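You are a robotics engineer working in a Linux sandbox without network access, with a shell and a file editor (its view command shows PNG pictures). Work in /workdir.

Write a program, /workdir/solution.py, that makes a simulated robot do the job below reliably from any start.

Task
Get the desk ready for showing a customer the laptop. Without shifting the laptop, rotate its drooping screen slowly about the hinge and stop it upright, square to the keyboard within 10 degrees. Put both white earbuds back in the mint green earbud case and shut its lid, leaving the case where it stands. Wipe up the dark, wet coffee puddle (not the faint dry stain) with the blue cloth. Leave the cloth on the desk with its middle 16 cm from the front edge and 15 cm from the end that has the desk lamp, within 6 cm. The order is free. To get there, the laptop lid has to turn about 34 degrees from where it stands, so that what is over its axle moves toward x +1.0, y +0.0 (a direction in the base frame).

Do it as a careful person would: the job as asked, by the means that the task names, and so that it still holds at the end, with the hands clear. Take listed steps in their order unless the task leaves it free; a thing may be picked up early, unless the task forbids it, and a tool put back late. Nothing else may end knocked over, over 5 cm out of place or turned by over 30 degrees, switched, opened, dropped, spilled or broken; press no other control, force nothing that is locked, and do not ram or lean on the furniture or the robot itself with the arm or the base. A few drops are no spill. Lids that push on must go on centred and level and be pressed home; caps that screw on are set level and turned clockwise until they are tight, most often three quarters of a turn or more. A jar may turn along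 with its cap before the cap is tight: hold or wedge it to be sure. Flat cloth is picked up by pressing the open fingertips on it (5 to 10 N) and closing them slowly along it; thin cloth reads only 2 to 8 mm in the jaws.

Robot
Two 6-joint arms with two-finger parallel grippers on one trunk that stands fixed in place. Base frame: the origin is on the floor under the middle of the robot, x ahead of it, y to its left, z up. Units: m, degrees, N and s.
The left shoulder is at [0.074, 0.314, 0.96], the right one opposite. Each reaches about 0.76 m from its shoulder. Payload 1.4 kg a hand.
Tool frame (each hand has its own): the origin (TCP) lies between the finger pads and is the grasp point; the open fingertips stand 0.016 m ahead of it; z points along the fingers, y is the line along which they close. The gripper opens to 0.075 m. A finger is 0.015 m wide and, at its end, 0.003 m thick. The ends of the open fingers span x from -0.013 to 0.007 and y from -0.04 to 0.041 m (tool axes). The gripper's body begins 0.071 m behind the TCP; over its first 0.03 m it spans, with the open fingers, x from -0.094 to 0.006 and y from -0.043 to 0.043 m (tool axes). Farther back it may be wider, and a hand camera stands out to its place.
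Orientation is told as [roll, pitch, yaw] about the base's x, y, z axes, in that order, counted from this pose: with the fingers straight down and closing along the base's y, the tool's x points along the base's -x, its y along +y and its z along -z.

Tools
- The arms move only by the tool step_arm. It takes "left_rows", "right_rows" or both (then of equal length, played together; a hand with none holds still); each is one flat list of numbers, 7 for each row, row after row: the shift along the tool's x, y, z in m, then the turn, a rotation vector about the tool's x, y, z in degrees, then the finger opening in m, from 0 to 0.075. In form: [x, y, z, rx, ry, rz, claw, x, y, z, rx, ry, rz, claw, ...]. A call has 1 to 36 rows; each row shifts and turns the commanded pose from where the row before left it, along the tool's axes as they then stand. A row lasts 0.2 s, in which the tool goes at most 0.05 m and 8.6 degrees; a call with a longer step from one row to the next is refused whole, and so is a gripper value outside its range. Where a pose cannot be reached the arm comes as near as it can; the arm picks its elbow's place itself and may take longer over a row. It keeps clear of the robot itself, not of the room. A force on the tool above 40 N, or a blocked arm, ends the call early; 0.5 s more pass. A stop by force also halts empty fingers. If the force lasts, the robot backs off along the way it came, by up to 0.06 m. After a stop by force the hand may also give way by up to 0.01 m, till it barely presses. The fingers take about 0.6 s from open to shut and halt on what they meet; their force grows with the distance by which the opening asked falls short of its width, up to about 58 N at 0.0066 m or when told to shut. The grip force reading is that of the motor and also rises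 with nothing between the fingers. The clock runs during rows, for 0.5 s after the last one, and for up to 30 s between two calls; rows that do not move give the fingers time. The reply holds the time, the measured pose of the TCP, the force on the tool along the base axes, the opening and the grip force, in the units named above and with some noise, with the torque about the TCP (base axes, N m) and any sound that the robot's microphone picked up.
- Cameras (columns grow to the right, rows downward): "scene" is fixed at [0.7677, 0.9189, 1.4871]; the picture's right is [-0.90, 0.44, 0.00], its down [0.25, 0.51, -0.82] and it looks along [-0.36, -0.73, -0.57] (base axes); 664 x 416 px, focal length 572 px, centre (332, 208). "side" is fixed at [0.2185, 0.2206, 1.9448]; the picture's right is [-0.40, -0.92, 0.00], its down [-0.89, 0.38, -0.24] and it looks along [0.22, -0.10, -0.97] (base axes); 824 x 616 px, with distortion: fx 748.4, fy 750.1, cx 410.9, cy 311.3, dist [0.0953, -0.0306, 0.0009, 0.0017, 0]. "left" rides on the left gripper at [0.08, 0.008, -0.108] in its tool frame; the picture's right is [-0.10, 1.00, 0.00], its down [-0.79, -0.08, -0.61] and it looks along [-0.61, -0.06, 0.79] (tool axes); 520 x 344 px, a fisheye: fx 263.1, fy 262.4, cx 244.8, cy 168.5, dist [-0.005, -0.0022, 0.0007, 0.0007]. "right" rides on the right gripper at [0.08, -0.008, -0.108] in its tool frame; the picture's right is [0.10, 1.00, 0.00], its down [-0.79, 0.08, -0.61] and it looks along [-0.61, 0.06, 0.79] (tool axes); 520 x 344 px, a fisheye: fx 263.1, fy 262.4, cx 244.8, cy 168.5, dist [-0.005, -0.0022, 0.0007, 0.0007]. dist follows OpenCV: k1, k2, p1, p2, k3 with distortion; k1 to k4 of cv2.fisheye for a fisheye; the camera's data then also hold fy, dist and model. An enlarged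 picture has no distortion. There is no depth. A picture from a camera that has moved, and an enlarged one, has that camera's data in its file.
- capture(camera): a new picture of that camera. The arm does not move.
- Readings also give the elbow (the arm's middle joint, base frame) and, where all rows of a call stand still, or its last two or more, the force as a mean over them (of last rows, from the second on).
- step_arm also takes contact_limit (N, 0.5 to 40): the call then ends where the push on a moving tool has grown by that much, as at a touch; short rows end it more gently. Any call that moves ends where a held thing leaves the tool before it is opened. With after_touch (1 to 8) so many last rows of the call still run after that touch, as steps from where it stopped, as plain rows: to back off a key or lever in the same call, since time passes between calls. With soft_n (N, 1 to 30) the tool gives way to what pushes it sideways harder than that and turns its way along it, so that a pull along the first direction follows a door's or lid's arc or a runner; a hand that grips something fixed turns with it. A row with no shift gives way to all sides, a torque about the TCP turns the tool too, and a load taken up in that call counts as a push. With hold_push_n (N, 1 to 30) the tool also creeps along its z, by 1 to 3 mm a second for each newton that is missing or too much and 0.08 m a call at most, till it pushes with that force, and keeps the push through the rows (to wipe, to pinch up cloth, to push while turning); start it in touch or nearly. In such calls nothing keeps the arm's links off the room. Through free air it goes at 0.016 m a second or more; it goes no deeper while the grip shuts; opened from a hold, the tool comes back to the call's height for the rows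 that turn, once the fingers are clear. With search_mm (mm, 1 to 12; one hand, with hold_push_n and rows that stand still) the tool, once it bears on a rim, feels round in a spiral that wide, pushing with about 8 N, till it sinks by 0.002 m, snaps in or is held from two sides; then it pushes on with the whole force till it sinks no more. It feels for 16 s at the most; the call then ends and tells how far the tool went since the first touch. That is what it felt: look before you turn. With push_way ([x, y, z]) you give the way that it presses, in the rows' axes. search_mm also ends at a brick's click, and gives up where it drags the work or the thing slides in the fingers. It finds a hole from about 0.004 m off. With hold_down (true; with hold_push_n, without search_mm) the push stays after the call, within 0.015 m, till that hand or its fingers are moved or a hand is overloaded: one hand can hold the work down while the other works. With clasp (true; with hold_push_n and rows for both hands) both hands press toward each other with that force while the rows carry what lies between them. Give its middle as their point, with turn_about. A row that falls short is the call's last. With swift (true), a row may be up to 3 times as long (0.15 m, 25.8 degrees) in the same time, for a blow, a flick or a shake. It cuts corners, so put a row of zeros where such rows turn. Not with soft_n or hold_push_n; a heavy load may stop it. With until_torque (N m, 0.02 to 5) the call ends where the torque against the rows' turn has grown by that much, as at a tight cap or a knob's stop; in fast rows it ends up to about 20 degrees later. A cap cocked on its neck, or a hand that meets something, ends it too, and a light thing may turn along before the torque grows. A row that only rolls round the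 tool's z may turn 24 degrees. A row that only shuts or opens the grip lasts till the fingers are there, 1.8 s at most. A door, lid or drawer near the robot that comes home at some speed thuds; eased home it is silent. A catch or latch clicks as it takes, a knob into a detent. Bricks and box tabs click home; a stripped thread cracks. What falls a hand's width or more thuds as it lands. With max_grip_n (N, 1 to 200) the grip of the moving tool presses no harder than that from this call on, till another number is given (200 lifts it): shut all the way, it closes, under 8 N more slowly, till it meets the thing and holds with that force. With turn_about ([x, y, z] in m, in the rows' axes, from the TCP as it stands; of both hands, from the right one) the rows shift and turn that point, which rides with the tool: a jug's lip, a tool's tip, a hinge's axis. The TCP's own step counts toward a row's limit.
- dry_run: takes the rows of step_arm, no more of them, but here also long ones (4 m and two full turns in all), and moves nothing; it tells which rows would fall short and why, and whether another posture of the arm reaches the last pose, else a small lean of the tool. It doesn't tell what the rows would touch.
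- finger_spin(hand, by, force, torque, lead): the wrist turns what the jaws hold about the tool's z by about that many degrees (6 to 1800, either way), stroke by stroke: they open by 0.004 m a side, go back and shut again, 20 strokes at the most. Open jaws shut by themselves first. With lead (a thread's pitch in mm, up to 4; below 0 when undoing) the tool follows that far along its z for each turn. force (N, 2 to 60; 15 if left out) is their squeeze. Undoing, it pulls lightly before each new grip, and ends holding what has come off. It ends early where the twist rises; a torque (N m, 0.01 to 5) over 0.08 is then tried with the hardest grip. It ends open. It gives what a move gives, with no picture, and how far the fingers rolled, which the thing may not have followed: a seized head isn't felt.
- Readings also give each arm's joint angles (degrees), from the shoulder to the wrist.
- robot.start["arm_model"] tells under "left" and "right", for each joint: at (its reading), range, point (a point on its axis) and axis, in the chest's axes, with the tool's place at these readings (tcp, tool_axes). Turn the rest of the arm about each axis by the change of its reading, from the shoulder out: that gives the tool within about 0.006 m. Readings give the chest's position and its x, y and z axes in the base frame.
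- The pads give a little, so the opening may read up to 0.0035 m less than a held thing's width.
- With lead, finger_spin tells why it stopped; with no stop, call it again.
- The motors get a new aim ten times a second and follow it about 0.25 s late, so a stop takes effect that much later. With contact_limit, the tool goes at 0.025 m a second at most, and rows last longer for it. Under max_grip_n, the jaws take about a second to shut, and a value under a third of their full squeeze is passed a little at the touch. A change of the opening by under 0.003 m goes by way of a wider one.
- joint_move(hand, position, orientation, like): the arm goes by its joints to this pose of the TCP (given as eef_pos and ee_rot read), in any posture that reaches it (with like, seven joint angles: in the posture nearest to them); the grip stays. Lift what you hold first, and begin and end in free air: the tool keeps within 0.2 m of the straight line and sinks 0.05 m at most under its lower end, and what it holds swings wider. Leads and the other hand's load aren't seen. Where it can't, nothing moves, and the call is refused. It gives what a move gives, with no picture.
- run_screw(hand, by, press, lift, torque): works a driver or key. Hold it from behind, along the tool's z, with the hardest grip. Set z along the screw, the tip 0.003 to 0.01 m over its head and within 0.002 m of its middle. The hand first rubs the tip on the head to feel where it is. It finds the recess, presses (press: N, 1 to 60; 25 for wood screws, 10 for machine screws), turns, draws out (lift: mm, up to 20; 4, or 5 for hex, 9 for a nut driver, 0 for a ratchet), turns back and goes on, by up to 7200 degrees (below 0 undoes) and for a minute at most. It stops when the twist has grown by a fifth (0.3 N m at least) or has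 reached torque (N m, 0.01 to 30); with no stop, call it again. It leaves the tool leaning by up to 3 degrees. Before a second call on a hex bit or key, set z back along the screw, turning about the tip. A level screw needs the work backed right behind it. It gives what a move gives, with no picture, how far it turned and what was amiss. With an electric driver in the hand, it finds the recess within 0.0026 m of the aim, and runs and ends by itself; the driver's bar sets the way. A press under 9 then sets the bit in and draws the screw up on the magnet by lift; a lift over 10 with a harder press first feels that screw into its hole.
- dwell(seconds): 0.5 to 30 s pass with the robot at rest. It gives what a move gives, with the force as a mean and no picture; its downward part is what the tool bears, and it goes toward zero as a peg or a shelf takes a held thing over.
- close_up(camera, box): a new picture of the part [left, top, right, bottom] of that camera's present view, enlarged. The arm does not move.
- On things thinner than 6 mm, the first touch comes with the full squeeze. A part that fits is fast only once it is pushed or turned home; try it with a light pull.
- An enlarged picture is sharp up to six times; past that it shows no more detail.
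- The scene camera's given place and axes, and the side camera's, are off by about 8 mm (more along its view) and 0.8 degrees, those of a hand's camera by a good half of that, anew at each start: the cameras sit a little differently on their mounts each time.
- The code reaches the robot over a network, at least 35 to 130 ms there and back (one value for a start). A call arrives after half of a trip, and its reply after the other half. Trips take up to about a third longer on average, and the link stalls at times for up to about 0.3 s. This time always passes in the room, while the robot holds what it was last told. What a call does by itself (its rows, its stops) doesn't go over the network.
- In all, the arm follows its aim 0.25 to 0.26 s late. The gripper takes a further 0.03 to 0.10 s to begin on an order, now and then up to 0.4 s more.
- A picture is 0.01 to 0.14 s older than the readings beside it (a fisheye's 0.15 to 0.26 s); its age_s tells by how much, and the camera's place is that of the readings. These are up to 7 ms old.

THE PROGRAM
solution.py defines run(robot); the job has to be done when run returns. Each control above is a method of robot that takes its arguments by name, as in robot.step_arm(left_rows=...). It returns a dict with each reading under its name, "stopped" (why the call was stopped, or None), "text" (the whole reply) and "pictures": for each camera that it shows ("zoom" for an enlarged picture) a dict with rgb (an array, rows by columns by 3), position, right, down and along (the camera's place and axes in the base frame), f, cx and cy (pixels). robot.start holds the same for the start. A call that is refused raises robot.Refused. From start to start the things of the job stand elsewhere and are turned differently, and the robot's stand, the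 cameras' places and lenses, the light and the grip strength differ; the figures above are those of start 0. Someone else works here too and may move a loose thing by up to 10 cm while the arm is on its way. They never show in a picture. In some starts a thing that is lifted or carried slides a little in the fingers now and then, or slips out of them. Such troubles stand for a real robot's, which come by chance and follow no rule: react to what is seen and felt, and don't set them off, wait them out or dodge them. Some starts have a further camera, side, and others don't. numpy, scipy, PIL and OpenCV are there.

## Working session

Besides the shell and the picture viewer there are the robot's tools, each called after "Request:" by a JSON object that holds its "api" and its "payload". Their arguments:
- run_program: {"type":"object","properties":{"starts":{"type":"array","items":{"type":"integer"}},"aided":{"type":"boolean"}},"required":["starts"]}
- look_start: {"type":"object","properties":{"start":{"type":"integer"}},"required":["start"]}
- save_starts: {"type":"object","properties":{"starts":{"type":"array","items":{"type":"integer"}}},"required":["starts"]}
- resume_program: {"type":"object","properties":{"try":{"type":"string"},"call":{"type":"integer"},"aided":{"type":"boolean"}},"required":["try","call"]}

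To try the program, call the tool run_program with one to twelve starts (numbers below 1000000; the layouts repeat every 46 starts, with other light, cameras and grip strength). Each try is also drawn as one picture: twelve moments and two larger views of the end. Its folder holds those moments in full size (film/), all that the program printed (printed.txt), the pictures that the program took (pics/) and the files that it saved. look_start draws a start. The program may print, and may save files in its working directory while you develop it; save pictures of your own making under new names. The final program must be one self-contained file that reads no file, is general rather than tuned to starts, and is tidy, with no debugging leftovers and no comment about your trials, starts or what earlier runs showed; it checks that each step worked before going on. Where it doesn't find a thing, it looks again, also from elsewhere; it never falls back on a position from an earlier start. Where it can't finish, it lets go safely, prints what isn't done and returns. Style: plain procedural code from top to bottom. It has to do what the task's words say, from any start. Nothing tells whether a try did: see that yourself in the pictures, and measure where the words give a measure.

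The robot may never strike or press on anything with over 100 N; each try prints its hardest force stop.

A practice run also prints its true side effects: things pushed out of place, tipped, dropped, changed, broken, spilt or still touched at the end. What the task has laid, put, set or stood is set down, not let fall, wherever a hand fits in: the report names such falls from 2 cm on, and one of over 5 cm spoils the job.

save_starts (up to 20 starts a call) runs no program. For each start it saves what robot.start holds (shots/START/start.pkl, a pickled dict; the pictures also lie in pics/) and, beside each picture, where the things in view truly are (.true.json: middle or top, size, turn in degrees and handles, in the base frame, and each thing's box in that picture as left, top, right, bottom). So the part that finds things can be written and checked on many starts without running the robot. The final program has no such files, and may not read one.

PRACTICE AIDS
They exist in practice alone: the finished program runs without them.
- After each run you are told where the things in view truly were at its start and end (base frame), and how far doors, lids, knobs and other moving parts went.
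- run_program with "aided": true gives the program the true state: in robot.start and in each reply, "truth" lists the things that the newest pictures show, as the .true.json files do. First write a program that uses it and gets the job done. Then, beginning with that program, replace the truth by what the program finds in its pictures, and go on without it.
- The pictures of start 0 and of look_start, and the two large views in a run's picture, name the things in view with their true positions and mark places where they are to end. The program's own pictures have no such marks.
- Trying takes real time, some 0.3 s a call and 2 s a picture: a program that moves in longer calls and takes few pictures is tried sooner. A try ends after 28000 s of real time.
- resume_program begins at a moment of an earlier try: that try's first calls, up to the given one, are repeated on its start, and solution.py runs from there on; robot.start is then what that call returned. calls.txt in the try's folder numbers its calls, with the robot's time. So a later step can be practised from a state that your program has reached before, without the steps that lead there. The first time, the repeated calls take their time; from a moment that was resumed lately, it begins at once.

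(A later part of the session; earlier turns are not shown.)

View /workdir/view/a.png

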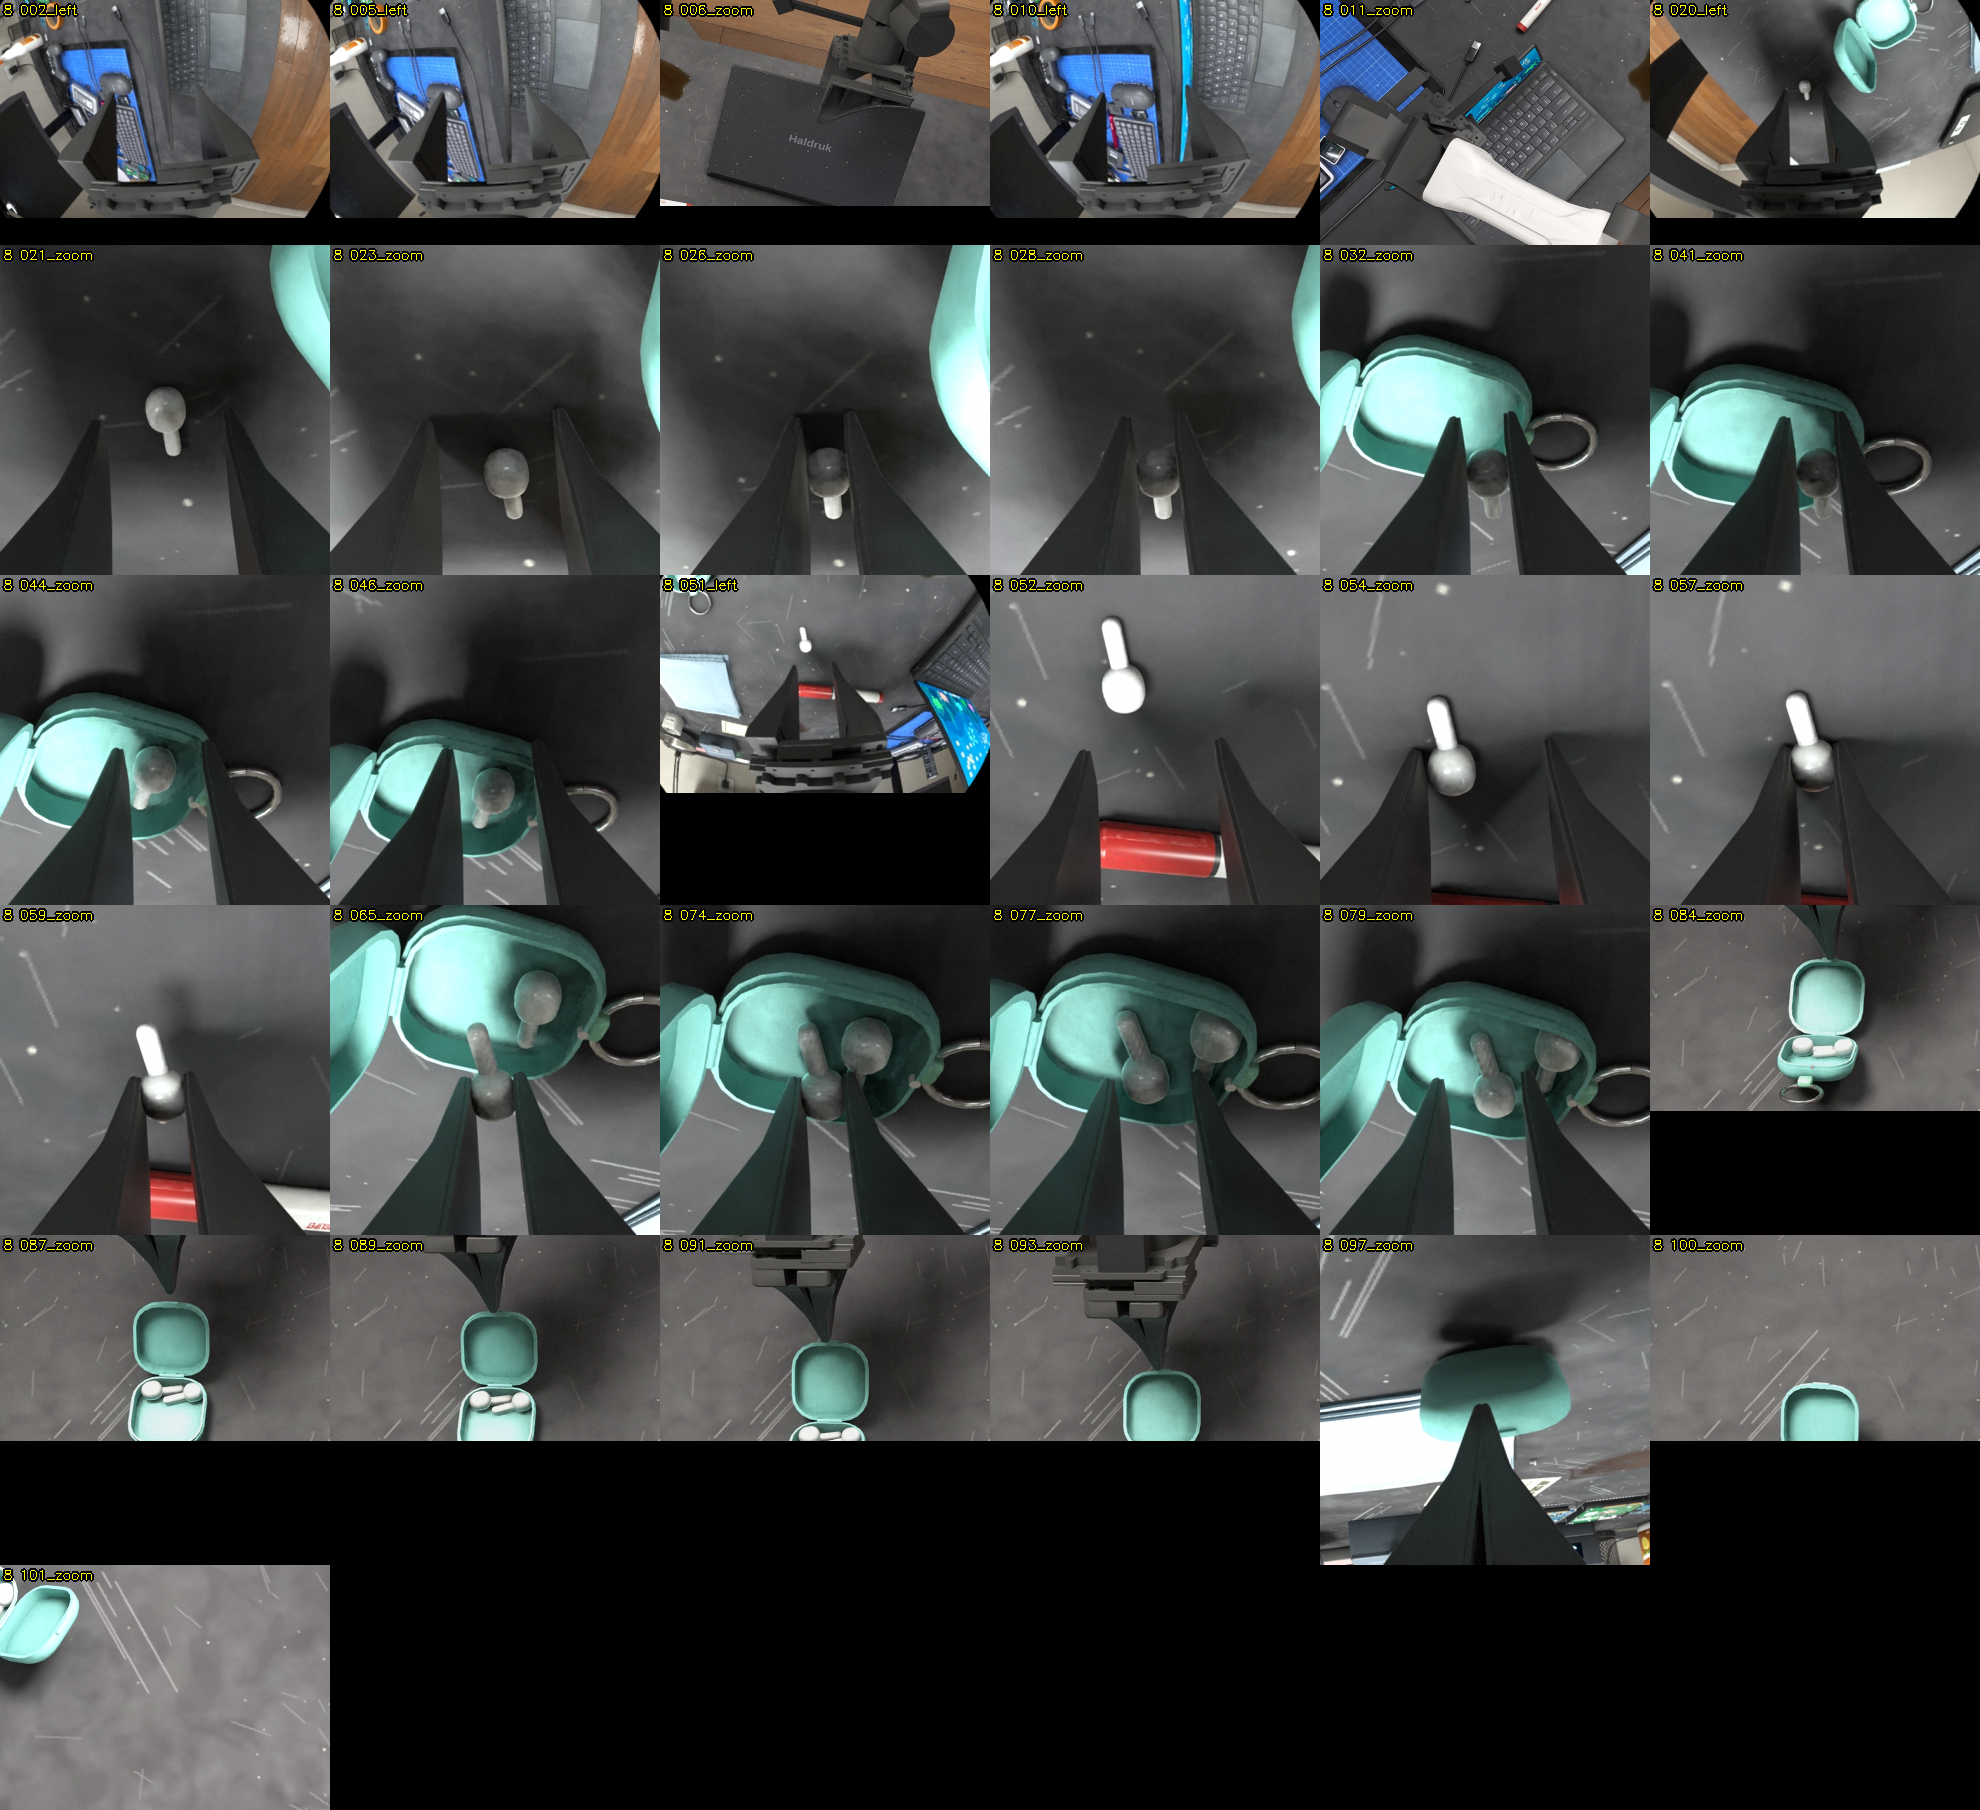

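```bash
cd /workdir && ls . src dev runs && cat src/10_head.py src/20_arm.py
```

```text
.:
__pycache__
dev
pics
runs
shots
solution.py
src
start0
view

dev:
base0.py
build.sh
cam.py
devlib.py
e_cloth.py
e_hard.py
feas.py
kin0.py
last.sh
o1.py
o2.py
reg1.py
sheet.py
summ.py
tile.py
tr.py

runs:
004_start0
005_start0
006_start0
006_start6
008_start11
009_start39
010_start39
011_start8

src:
10_head.py
20_arm.py
30_move.py
"""Get the desk ready: laptop screen upright, earbuds in their shut case, puddle wiped, cloth put by."""
import itertools

import cv2
import numpy as np
from scipy import ndimage
from scipy.optimize import least_squares
from scipy.spatial.transform import Rotation

HANDS = ("left", "right")
UP = np.array([0.0, 0.0, 1.0])
DESK_Z = 0.75

# What the program knows while it runs: the newest reply, each hand's command, and the things found.
now = {}
aim = {}
jaws = {}
world = {}


class Trouble(Exception):
    """A step could not be finished."""


# ---------------------------------------------------------------- geometry

def turn(axis, degrees):
    """Rotation matrices about one axis (0, 1, 2 for x, y, z) for any array of angles."""
    a = np.radians(np.asarray(degrees, float))
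    i, j = (axis + 1) % 3, (axis + 2) % 3
    R = np.zeros(a.shape + (3, 3))
    R[..., axis, axis] = 1
    R[..., i, i] = R[..., j, j] = np.cos(a)
    R[..., j, i] = np.sin(a)
    R[..., i, j] = -np.sin(a)
    return R


def heading(degrees):
    return turn(2, degrees)[..., 0]


def bearing(v):
    return np.degrees(np.arctan2(v[..., 1], v[..., 0]))


def wrap(degrees, period=360):
    return (degrees + period / 2) % period - period / 2


def apply(R, v):
    return np.einsum("...ij,...j->...i", R, v)


def at_height(p, z):
    return np.array([p[0], p[1], z])


def apart(a, b):
    return float(np.hypot(a[0] - b[0], a[1] - b[1]))


def grid(*ranges):
    """Every combination of the given values, as one flat array for each range."""
    return [g.ravel().astype(float) for g in np.meshgrid(*ranges, indexing="ij")]


def attitude(azimuth, tilt, lean=0.0):
    """Tool axes: fingers down, tilted toward the azimuth (the camera stays behind), leant to its left."""
    return turn(2, azimuth) @ turn(1, -np.asarray(tilt)) @ turn(0, lean) @ np.diag([-1.0, 1.0, -1.0])


# ---------------------------------------------------------------- the arms' kinematics and room to move

SHOULDER = {"left": np.array([0.06, 0.3, 0.96]), "right": np.array([0.06, -0.3, 0.96])}
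SHOULDER_OUT, UPPER_ARM, FOREARM, FOREARM_KINK, WRIST = 0.02, 0.264, 0.2522, 13.76, 0.074
WRIST_TO_TCP = np.array([0.044, 0.0, 0.1663])
JOINT_LOW = np.array([-140, -80, 0, -86, -72, -115])
JOINT_HIGH = np.array([140, 112, 158, 86, 72, 115])
JOINT_STIFFNESS = np.array([80, 80, 80, 10, 10, 10])
BASE_PLATE = (np.array([0.06, 0.0, 0.865]), np.eye(3), np.array([0.12, 0.42, 0.03]))
TIP_FRONT = np.array([0.0055, 0.0, 0.016])
TIP_BACK = np.array([-0.0045, 0.0, 0.016])


def solve_joints(hand, p, R):
    """Joint angles for poses, and the degrees left to the nearest limit (below 0: out of reach)."""
    w = p - apply(R, WRIST_TO_TCP) - SHOULDER[hand]
    swing = bearing(w)
    x, z = (apply(turn(2, -swing), np.broadcast_to(R[..., i], w.shape)) for i in (0, 2))
    pitch = np.arctan2(-z[..., 2], z[..., 0])
    level = -turn(1, np.degrees(pitch))[..., 2]
    roll = np.arctan2((x * np.cross(z, level)).sum(-1), (x * level).sum(-1))
    out = np.hypot(w[..., 0], w[..., 1]) - SHOULDER_OUT - WRIST * np.cos(pitch)
    rise = w[..., 2] + WRIST * np.sin(pitch)
    cosine = (out ** 2 + rise ** 2 - UPPER_ARM ** 2 - FOREARM ** 2) / (2 * UPPER_ARM * FOREARM)
    bend = np.arccos(np.clip(cosine, -1, 1))
    lift = np.arctan2(out, rise) - np.arctan2(FOREARM * np.sin(bend), UPPER_ARM + FOREARM * np.cos(bend))
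    nod = pitch - lift - bend + np.radians(90 - FOREARM_KINK)
    q = np.stack([np.radians(swing), lift, bend, nod, np.arcsin(np.clip(z[..., 1], -1, 1)), roll], -1)
    q = np.degrees(q)
    slack = np.minimum(q - JOINT_LOW, JOINT_HIGH - q).min(-1)
    return q, np.minimum(slack, (0.95 - cosine) * 100)


def arm_shape(hand, q):
    """The TCP, the tool's axes and points along the forearm and wrist for joint angles."""
    plane = turn(2, q[..., 0])
    upper = plane @ turn(1, q[..., 1])
    fore = upper @ turn(1, q[..., 2])
    link = fore @ turn(1, q[..., 3] + FOREARM_KINK - 90)
    elbow = SHOULDER[hand] + SHOULDER_OUT * plane[..., 0] + UPPER_ARM * upper[..., 2]
    wrist = elbow + FOREARM * fore[..., 2]
    centre = wrist + WRIST * link[..., 0]
    R = link @ turn(2, q[..., 4]) @ turn(0, q[..., 5]) @ turn(1, 90)
    links = [elbow + (wrist - elbow) * s for s in (0, 0.33, 0.67, 1)] + [centre, centre + 0.045 * link[..., 2]]
    return centre + apply(R, WRIST_TO_TCP), R, np.stack(links, -2)


def hand_balls(opening):
    """Balls (x, y, z, radius in tool axes) that fill the fingers, and those of the body and camera."""
    blade = [(0.003, 0.013), (-0.004, 0.012), (0.002, 0.001), (-0.013, 0.002), (0.001, -0.012), (-0.023, -0.009),
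             (0.0, -0.027), (-0.02, -0.027), (-0.037, -0.023), (-0.058, -0.038)]
    fingers = [(x, side * (opening / 2 + r), z, r) for x, z in blade for side in (-1, 1)
               for r in [0.002 + 0.12 * (0.013 - z)]]
    body = [(x, side * y, z, r) for x in (-0.008, -0.032, -0.056, -0.081) for side in (-1, 1)
            for y, z, r in ((opening / 2 + 0.014, -0.056, 0.016), (0.028, -0.074, 0.017))]
    body += [(-0.044, 0, -0.105, 0.034), (-0.044, 0, -0.14, 0.034), (-0.085, 0, -0.1, 0.018),
             (0.092, 0, -0.118, 0.021)] + [(x, 0, -0.12, 0.012) for x in (0.005, 0.025, 0.045, 0.065)]
    return np.array(fingers), np.array(body)


def gap_to_boxes(points, radii, boxes):
    """The smallest gap between balls (second last axis) and boxes given as (middle, axes, half sizes)."""
    gap = np.full(points.shape[:-2], 1.0)
    for middle, axes, half in boxes:
        d = np.abs((points - middle) @ axes) - half
        outside = np.linalg.norm(np.maximum(d, 0), axis=-1) + np.minimum(d.max(-1), 0)
        gap = np.minimum(gap, (outside - radii).min(-1))
    return gap


def placed(balls, p, R):
    return p[..., None, :] + balls[:, :3] @ np.swapaxes(R, -1, -2)


def clearance(hand, p, R, opening, touch=()):
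    """The gap between the arm and everything known; the fingers alone may meet the things named in touch."""
    things = obstacles()
    links = arm_shape(hand, solve_joints(hand, p, R)[0])[2]
    p = np.broadcast_to(p, links.shape[:-2] + (3,))
    fingers, body = hand_balls(opening)
    other = HANDS[hand == "left"]
    other_links = arm_shape(other, solve_joints(other, *aim[other])[0])[2]
    robot_parts = [BASE_PLATE, (SHOULDER[hand] - 0.01 * UP, np.eye(3), np.full(3, 0.045))]
    robot_parts += [(c, np.eye(3), np.full(3, 0.05)) for c in other_links[1:5]]
    robot_parts.append((aim[other][0] - 0.06 * aim[other][1][:, 2], aim[other][1], np.array([0.11, 0.07, 0.08])))
    everything = robot_parts + [box for boxes in things.values() for box in boxes]
    untouchable = robot_parts + [box for name, boxes in things.items() if name not in touch for box in boxes]
    return np.minimum.reduce([gap_to_boxes(placed(fingers, p, R), fingers[:, 3], untouchable),
                              gap_to_boxes(placed(body, p, R), body[:, 3] + 0.004, everything),
                              gap_to_boxes(links, 0.045, everything)])


# ---------------------------------------------------------------- the shapes of the things

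LAPTOP_WIDTH, LAPTOP_DEPTH, LAPTOP_TOP, HINGE_Z, SCREEN_LENGTH = 0.264, 0.186, 0.765, 0.767, 0.186
TUB_HALF, TUB_RIM_Z, TUB_TO_HINGE, LID_LENGTH = 0.025, 0.763, 0.026, 0.051
BUD_Z, BUD_STEM = DESK_Z + 0.0056, 0.022


def lid_axes(yaw, angle):
    """A lid's axes: x from its free edge to the hinge, y along the hinge, z out of its back."""
    return turn(2, yaw) @ turn(1, angle)


def obstacles():
    """Boxes round the things found so far, by name."""
    things = {"desk": [(np.array([0.0, 0.0, DESK_Z - 0.5]), np.eye(3), np.array([3, 3, 0.5]))]}
    if "laptop" in world:
        hinge, yaw, angle = (world["laptop"][k] for k in ("at", "yaw", "angle"))
        axes, half = lid_axes(yaw, angle), LAPTOP_WIDTH / 2 + 0.008
        things["laptop"] = [(hinge - heading(yaw) * 0.09 - 0.008 * UP, turn(2, yaw), np.array([0.105, half, 0.009]))]
        things["screen"] = [(hinge - axes[:, 0] * 0.095, axes, np.array([0.1, half, 0.012]))]
    if "case" in world:
        middle, yaw, angle = (world["case"][k] for k in ("at", "yaw", "angle"))
        axes, hinge = lid_axes(yaw, angle), middle + heading(yaw) * TUB_TO_HINGE
        things["tub"] = [(middle - 0.007 * UP, turn(2, yaw), np.array([TUB_HALF, TUB_HALF, 0.007]))]
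        things["ring"] = [(middle - heading(yaw) * 0.04 - 0.009 * UP, turn(2, yaw), np.array([0.016, 0.012, 0.004]))]
        things["lid"] = [(hinge + axes @ [-0.026, 0, 0.006], axes, np.array([0.026, TUB_HALF, 0.006]))]
    for i, bud in enumerate(world.get("buds", [])):
        things[i] = [(bud["at"] + heading(bud["yaw"]) * 0.008, turn(2, bud["yaw"]), np.array([0.014, 0.006, 0.006]))]
    return things
```

```bash
cd /workdir && cat src/30_move.py dev/devlib.py dev/e_hard.py dev/build.sh
```

```text
# ---------------------------------------------------------------- moving

def measured(hand):
    R = Rotation.from_euler("xyz", now[hand + "_ee_rot"], degrees=True).as_matrix()
    return np.array(now[hand + "_eef_pos"]), R @ attitude(0, 0)


def follow(robot, hand, points, axes, opening=None, **options):
    """Play one row for each pose. Returns why the robot stopped early, or None."""
    if opening is not None:
        jaws[hand] = opening
    for first in range(0, len(points), 36):
        rows = []
        for p, R in zip(points[first:first + 36], axes[first:first + 36]):
            p0, R0 = aim[hand]
            rows += [*(R0.T @ (p - p0)), *Rotation.from_matrix(R0.T @ R).as_rotvec(degrees=True), jaws[hand]]
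            aim[hand] = (p, R)
        now.update(robot.step_arm(**{hand + "_rows": [float(v) for v in rows]}, **options))
        if now["stopped"]:
            aim[hand] = measured(hand)
            return now["stopped"]
    return None


def slide(robot, hand, p, R=None, step=0.012, opening=None, rest=0, **options):
    """Move the command along a straight line, then stand still for some rows."""
    p0, R0 = aim[hand]
    twist = np.zeros(3) if R is None else Rotation.from_matrix(R @ R0.T).as_rotvec()
    count = int(np.ceil(max(np.linalg.norm(p - p0) / step, np.degrees(np.linalg.norm(twist)) / 5, 1)))
    share = np.minimum(np.arange(1, count + rest + 1) / count, 1)[:, None]
    return follow(robot, hand, p0 + share * (p - p0), Rotation.from_rotvec(share * twist).as_matrix() @ R0,
                  opening, **options)


def shift(robot, hand, by, **options):
    return slide(robot, hand, aim[hand][0] + by, **options)


def set_jaws(robot, hand, opening, rows=4, **options):
    """Open or shut the fingers evenly over some rows, and return the opening that they reach."""
    for value in np.linspace(now[hand + "_gripper_width"], opening, 1 + (rows > 4) * 4 + 1)[1:]:
        shift(robot, hand, np.zeros(3), opening=float(np.clip(value, 0, 0.075)), rest=2, **options)
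    return now[hand + "_gripper_width"]


def settle_at(robot, hand, p, within=0.0012, axes=(1, 1, 1)):
    """Work against sag and friction until the reading shows the TCP at p."""
    for _ in range(6):
        miss = (p - measured(hand)[0]) * axes
        if np.linalg.norm(miss) < within:
            return
        shift(robot, hand, 0.9 * miss, step=0.004, rest=1)


def nearest_joints(hand, p, R):
    return np.clip(solve_joints(hand, p, R)[0], JOINT_LOW + [1, 1, 19, 1, 1, 1], JOINT_HIGH - 1)


def trace(hand, waypoints, count=30):
    """Poses along straight lines in joint space."""
    q = np.vstack([np.linspace(a, b, count) for a, b in zip(waypoints, waypoints[1:])])
    p, R, _ = arm_shape(hand, q)
    twist = np.linalg.norm(Rotation.from_matrix(R[1:] @ R[:-1].transpose(0, 2, 1)).as_rotvec(), axis=1)
    way = np.maximum(np.linalg.norm(np.diff(p, axis=0), axis=1), 0.25 * twist)
    return q, p, R, np.concatenate([[0], np.cumsum(way + 1e-9)])


def plan_way(hand, p, R, opening, room, rise):
    """The lowest, most direct joint path to a pose that keeps clear of everything known."""
    p0, R0 = aim[hand]
    q0, q1 = solve_joints(hand, p0, R0)[0], nearest_joints(hand, p, R)
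    heights = [h for h in (0, 0.02, 0.045, 0.08, 0.13, 0.2) if h >= rise]
    detours = [np.zeros(3)] + [r * heading(a) for r in (0.06, 0.12, 0.2) for a in range(0, 360, 60)]
    options = sorted(itertools.product(heights, heights, detours),
                     key=lambda o: o[0] + o[1] + 0.5 * max(o[0], o[1]) + 0.6 * np.linalg.norm(o[2]))
    best, best_lack = None, np.inf
    for up0, up1, detour in options:
        a, b = nearest_joints(hand, p0 + up0 * UP, R0), nearest_joints(hand, p + up1 * UP, R)
        middle, middle_axes, _ = arm_shape(hand, (a + b) / 2)
        waypoints = [q0, a, nearest_joints(hand, middle + detour, middle_axes), b, q1]
        _, points, axes, way = trace(hand, waypoints, 14)
        gap = clearance(hand, points, axes, opening)
        needed = np.minimum(room, np.minimum(gap[0] + 0.15 * way, gap[-1] + 0.15 * (way[-1] - way)) - 0.002)
        lack = (needed - gap).max()
        if lack < best_lack:
            best, best_lack = waypoints, lack
        if lack <= 0:
            break
    if best_lack > 0.6 * room:
        raise Trouble("no clear way for the %s arm" % hand)
    return best


def travel(robot, hand, p, R, opening=None, step=0.032, room=0.03, rise=0.0):
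    """Go to a pose through free air, easing in and out."""
    widest = max(jaws[hand], opening or 0, now[hand + "_gripper_width"])
    q, _, _, way = trace(hand, plan_way(hand, p, R, widest, room, rise))
    count = int(np.ceil(way[-1] / step * 1.25)) + 1
    pace = np.minimum(np.minimum(np.arange(1, count + 1), np.arange(count, 0, -1)), 1 + count / 8)
    marks = np.cumsum(pace) / pace.sum() * way[-1]
    points, axes, _ = arm_shape(hand, np.stack([np.interp(marks, way, joint) for joint in q.T], -1))
    stopped = follow(robot, hand, points, axes, opening)
    if np.linalg.norm(measured(hand)[0] - aim[hand][0]) > 0.018:
        aim[hand] = measured(hand)
    return stopped


def pressing(hand, p, R, force):
    """The command under which the soft joints hold the tool at a pose while it pushes with a force."""
    q = solve_joints(hand, p, R)[0]
    moved = arm_shape(hand, q[..., None, :] + 0.01 * np.eye(6))[0] - np.asarray(p)[..., None, :]
    give = np.degrees(moved / np.radians(0.01) @ force / JOINT_STIFFNESS)
    return arm_shape(hand, q + give)[:2]


# ---------------------------------------------------------------- DEV
import pickle, time
np.set_printoptions(precision=4,suppress=True,linewidth=200)
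def truth_of(reply):
    th={'buds':[]}
    for t in reply.get('truth',[]):
        k=t['name']
        if k=='white earbud': th['buds'].append(t)
        elif k=='mint earbud case' and 'top' in t: th['slot']=t
        else: th[k]=t
    return th
def true_world(th):
    w={}
    if 'laptop lid' in th:
        l=th['laptop lid'];w['laptop']=dict(at=np.array(l['pivot']),yaw=np.degrees(np.arctan2(-l['axis'][0],l['axis'][1])),angle=l['now'])
    if 'mint earbud case lid' in th:
        c=th['mint earbud case lid'];yaw=np.degrees(np.arctan2(-c['axis'][0],c['axis'][1]))
        w['case']=dict(at=np.array(c['pivot'])-0.026*heading(yaw),yaw=yaw,angle=c['now'])
    w['buds']=[dict(at=at_height(b['centre'],BUD_Z)-0.008*heading(b['yaw']-90),yaw=b['yaw']-90) for b in th['buds']]
    if 'desk front corner' in th:
        c=th['desk front corner'];yaw=c['yaw']+90
        w['desk']=dict(at=np.array(c['top'])+turn(2,yaw)@[-0.14,-0.27,0],yaw=yaw)
    return w
def begin(robot):
    now.update(robot.start)
    for h in HANDS: aim[h]=measured(h);jaws[h]=0.075 if now[h+'_gripper_width']>0.07 else now[h+'_gripper_width']
def say(tag,h):
    p,R=measured(h)
    print(f"{tag}: t={now['t']} p={p} e={(p-aim[h][0])*1000} F={now[h+'_contact_force']} w={now[h+'_gripper_width']} gf={now[h+'_grip_force']} stop={now['stopped']}",*[l for l in now['text'].split('\n') if 'sound' in l or 'heard' in l or 'microphone' in l])
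def dproj(c,P):
    d=np.asarray(P)-c['position'];X=np.array([d@c['right'],d@c['down'],d@c['along']])
    if c.get('model')=='fisheye':
        r=np.hypot(X[0],X[1]);return c['f']*X[:2]/r*np.arctan2(r,X[2])+[c['cx'],c['cy']]
    return c['f']*X[:2]/X[2]+[c['cx'],c['cy']]
FIX={}
def peek(robot,cam,P,half=0.15):
    if cam in HANDS or cam not in FIX: FIX[cam]=robot.start['pictures'].get(cam) if cam not in HANDS else None
    if FIX[cam] is None: FIX[cam]=robot.capture(camera=cam)['pictures'][cam]
    c=FIX[cam];u,v=dproj(c,P);H,W=c['rgb'].shape[:2]
    hh=min(half*c['f']/np.linalg.norm(P-c['position']),H/2-1);hw=min(hh*W/H,W/2-1) if cam not in HANDS else hh
    u=np.clip(u,hw,W-hw);v=np.clip(v,hh,H-hh)
    return robot.close_up(camera=cam,box=[int(u-hw),int(v-hh),int(u+hw),int(v+hh)])
def do_laptop(robot):
    L=world['laptop'];best=None
    angles=np.linspace(L['angle']-11,90,24)
    for h in HANDS:
        side,T,phi,s=grid([1,-1],np.arange(15,46,5),np.arange(-30,31,10),np.arange(-0.06,0.061,0.03))
        R=turn(2,L['yaw'])@turn(1,-T)@attitude(90*side,phi)
        finger=np.stack([np.full_like(side,0.0005),0.0375*side,np.full_like(side,0.016)],-1)
        tip=L['at']+apply(lid_axes(L['yaw'],angles)[:,None],np.stack([np.full_like(s,-0.160),s,0*s],-1))
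        p=tip-apply(R,finger)
        ok=solve_joints(h,p,R)[1].min(0)>3
        cost=np.where(ok,((T-30)/15)**2+(phi/20)**2+(s/0.04)**2,99);k=cost.argmin()
        if best is None or cost[k]<best[0]: best=(cost[k],h,p[:,k],R[k],side[k],T[k],phi[k],s[k])
    _,h,P,R=best[:4];print('laptop',h,best[0],best[4:])
    out=-lid_axes(L['yaw'],L['angle'])[:,0]
    travel(robot,h,P[3]+0.06*out,R,0.075);robot.capture(camera=h)
    slide(robot,h,P[3],step=0.008);say('in',h);robot.capture(camera=h);peek(robot,'scene',P[0],0.15)
    for a,b in((4,12),(12,24)):
        follow(robot,h,P[a:b],[R]*(b-a));say('push',h)
    robot.capture(camera=h);r=peek(robot,'side',L['at'],0.2);print(truth_of(r).get('laptop lid'))
    L['angle']=90
    shift(robot,h,-0.02*heading(L['yaw']));shift(robot,h,0.05*UP-0.02*heading(L['yaw']))
    park(robot,h)
def park(robot,h):
    s=1 if h=='left' else -1
    travel(robot,h,np.array([0.25,0.52*s,0.93]),attitude(50*s,5))
def run(robot):
    begin(robot);th=truth_of(robot.start);world.update(true_world(th))
    do_laptop(robot)
    C=world['case']
    for n in range(2):
        b=world['buds'][0];best=None
        for h in HANDS:
            flip,off,tilt,lean=grid([0,180],[-20,-10,0,10,20],np.arange(-25,41,5),np.arange(-15,16,5))
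            R=attitude(b['yaw']+flip+off,tilt,lean);az=b['yaw']+flip+off
            p=at_height(b['at'],DESK_Z+0.0005)-heading(az)*(0.005-tilt*0.0001)[:,None]-apply(R,TIP_FRONT)
            ok=(solve_joints(h,p,R)[1]>1)&(clearance(h,p,R,0.032,('desk',0))>0.004)
            cost=np.where(ok,(off/15)**2+((tilt-12)/18)**2+(lean/7)**2,99);k=cost.argmin()
            if best is None or cost[k]<best[0]: best=(cost[k],h,p[k],R[k],az[k],tilt[k],flip[k])
        _,h,p,R,az,tl,flip=best;print('bud',h,az,tl,flip)
        travel(robot,h,p+0.03*UP,R,0.032);settle_at(robot,h,p+0.03*UP,0.002);say('hover',h)
        FIX[h]=robot.capture(camera=h)['pictures'][h]
        box=[int(FIX[h]['cx']-70),70,int(FIX[h]['cx']+70),210]
        snap=lambda: robot.close_up(camera=h,box=box)
        snap()
        slide(robot,h,*pressing(h,p,R,-3*UP),step=0.008,rest=1);say('touch',h);print('  want',p);snap()
        shift(robot,h,np.zeros(3),opening=0.0,rest=6,max_grip_n=12);say('grip',h);snap()
        held=R.T@(b['at']-p);stem=R.T@heading(b['yaw']);world['buds'].pop(0)
        slide(robot,h,p+0.025*UP,R,step=0.008);say('lift',h);snap()
        az2,tilt,lean=grid(C['yaw']+np.arange(0,360,15),np.arange(-25,41,5),np.arange(-10,11,5))
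        R=attitude(az2,tilt,lean)
        s=apply(R,stem);s[:,2]=0;side=np.cross(UP,s)
        if n: side=np.where((side@first)[:,None]>0,-side,side)
        p=at_height(C['at'],0.763+0.004)-0.007*s+0.007*side-apply(R,held)
        ok=(solve_joints(h,p,R)[1]>1)&(clearance(h,p,R,0.02,('tub',))>0.008)
        cost=np.where(ok,((tilt-tl)/15)**2+(lean/7)**2+(wrap(az2-C['yaw'])/120)**2+(n*(1-np.abs(side@first))*10 if n else 0),99);k=cost.argmin()
        p,R,first=p[k],R[k],side[k];print('place',cost[k],az2[k]-C['yaw'],tilt[k],lean[k])
        travel(robot,h,p+0.02*UP,R,room=0.02);settle_at(robot,h,p+0.02*UP,0.002);snap()
        slide(robot,h,p+0.003*UP,step=0.005);settle_at(robot,h,p);say('place',h);snap()
        shift(robot,h,np.zeros(3),opening=0.02,rest=3);snap()
        shift(robot,h,0.04*UP,step=0.008);snap()
        if n==0: park(robot,h)
    hinge=C['at']+heading(C['yaw'])*TUB_TO_HINGE
    angles=np.linspace(135,5,27);A=lid_axes(C['yaw'],angles)
    tip=hinge+A@[-0.037,0,0.012]
    az,tilt=grid(C['yaw']+np.arange(0,360,15),np.arange(0,41,5));R=attitude(az,tilt)
    p=tip[:,None]-apply(R,[0.002,0,0.016])
    ok=solve_joints(h,p,R)[1].min(0)>2
    gap=clearance(h,p[0],R,0.0);k=np.where(ok,gap,-1).argmax();R=R[k];p=p[:,k];print('close',az[k]-C['yaw'],tilt[k],gap[k])
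    travel(robot,h,p[0]+0.04*UP,R,0.0,room=0.02);slide(robot,h,p[0],step=0.008);settle_at(robot,h,p[0],0.002);peek(robot,'scene',hinge,0.07)
    for a,b in((1,9),(9,15),(15,21),(21,27)):
        follow(robot,h,p[a:b],[R]*(b-a));say('lid',h);r=peek(robot,'scene',hinge,0.07);print(angles[b-1],truth_of(r).get('mint earbud case lid',{}).get('now'))
    slide(robot,h,*pressing(h,p[-1]-0.003*UP,R,-4*UP),step=0.005,rest=2);say('press',h)
    slide(robot,h,p[-1]+0.04*UP,R,step=0.008);snap();park(robot,h);peek(robot,'scene',hinge,0.07);peek(robot,'side',hinge,0.07)
#!/bin/bash
# build.sh [exp file]: library + dev helpers + experiment, or the final program
cd /workdir
if [ -n "$1" ]; then cat src/[1-8]*.py dev/devlib.py "$1" > solution.py; else cat src/*.py > solution.py; fi
python3 -m py_compile solution.py && wc -l solution.py
```

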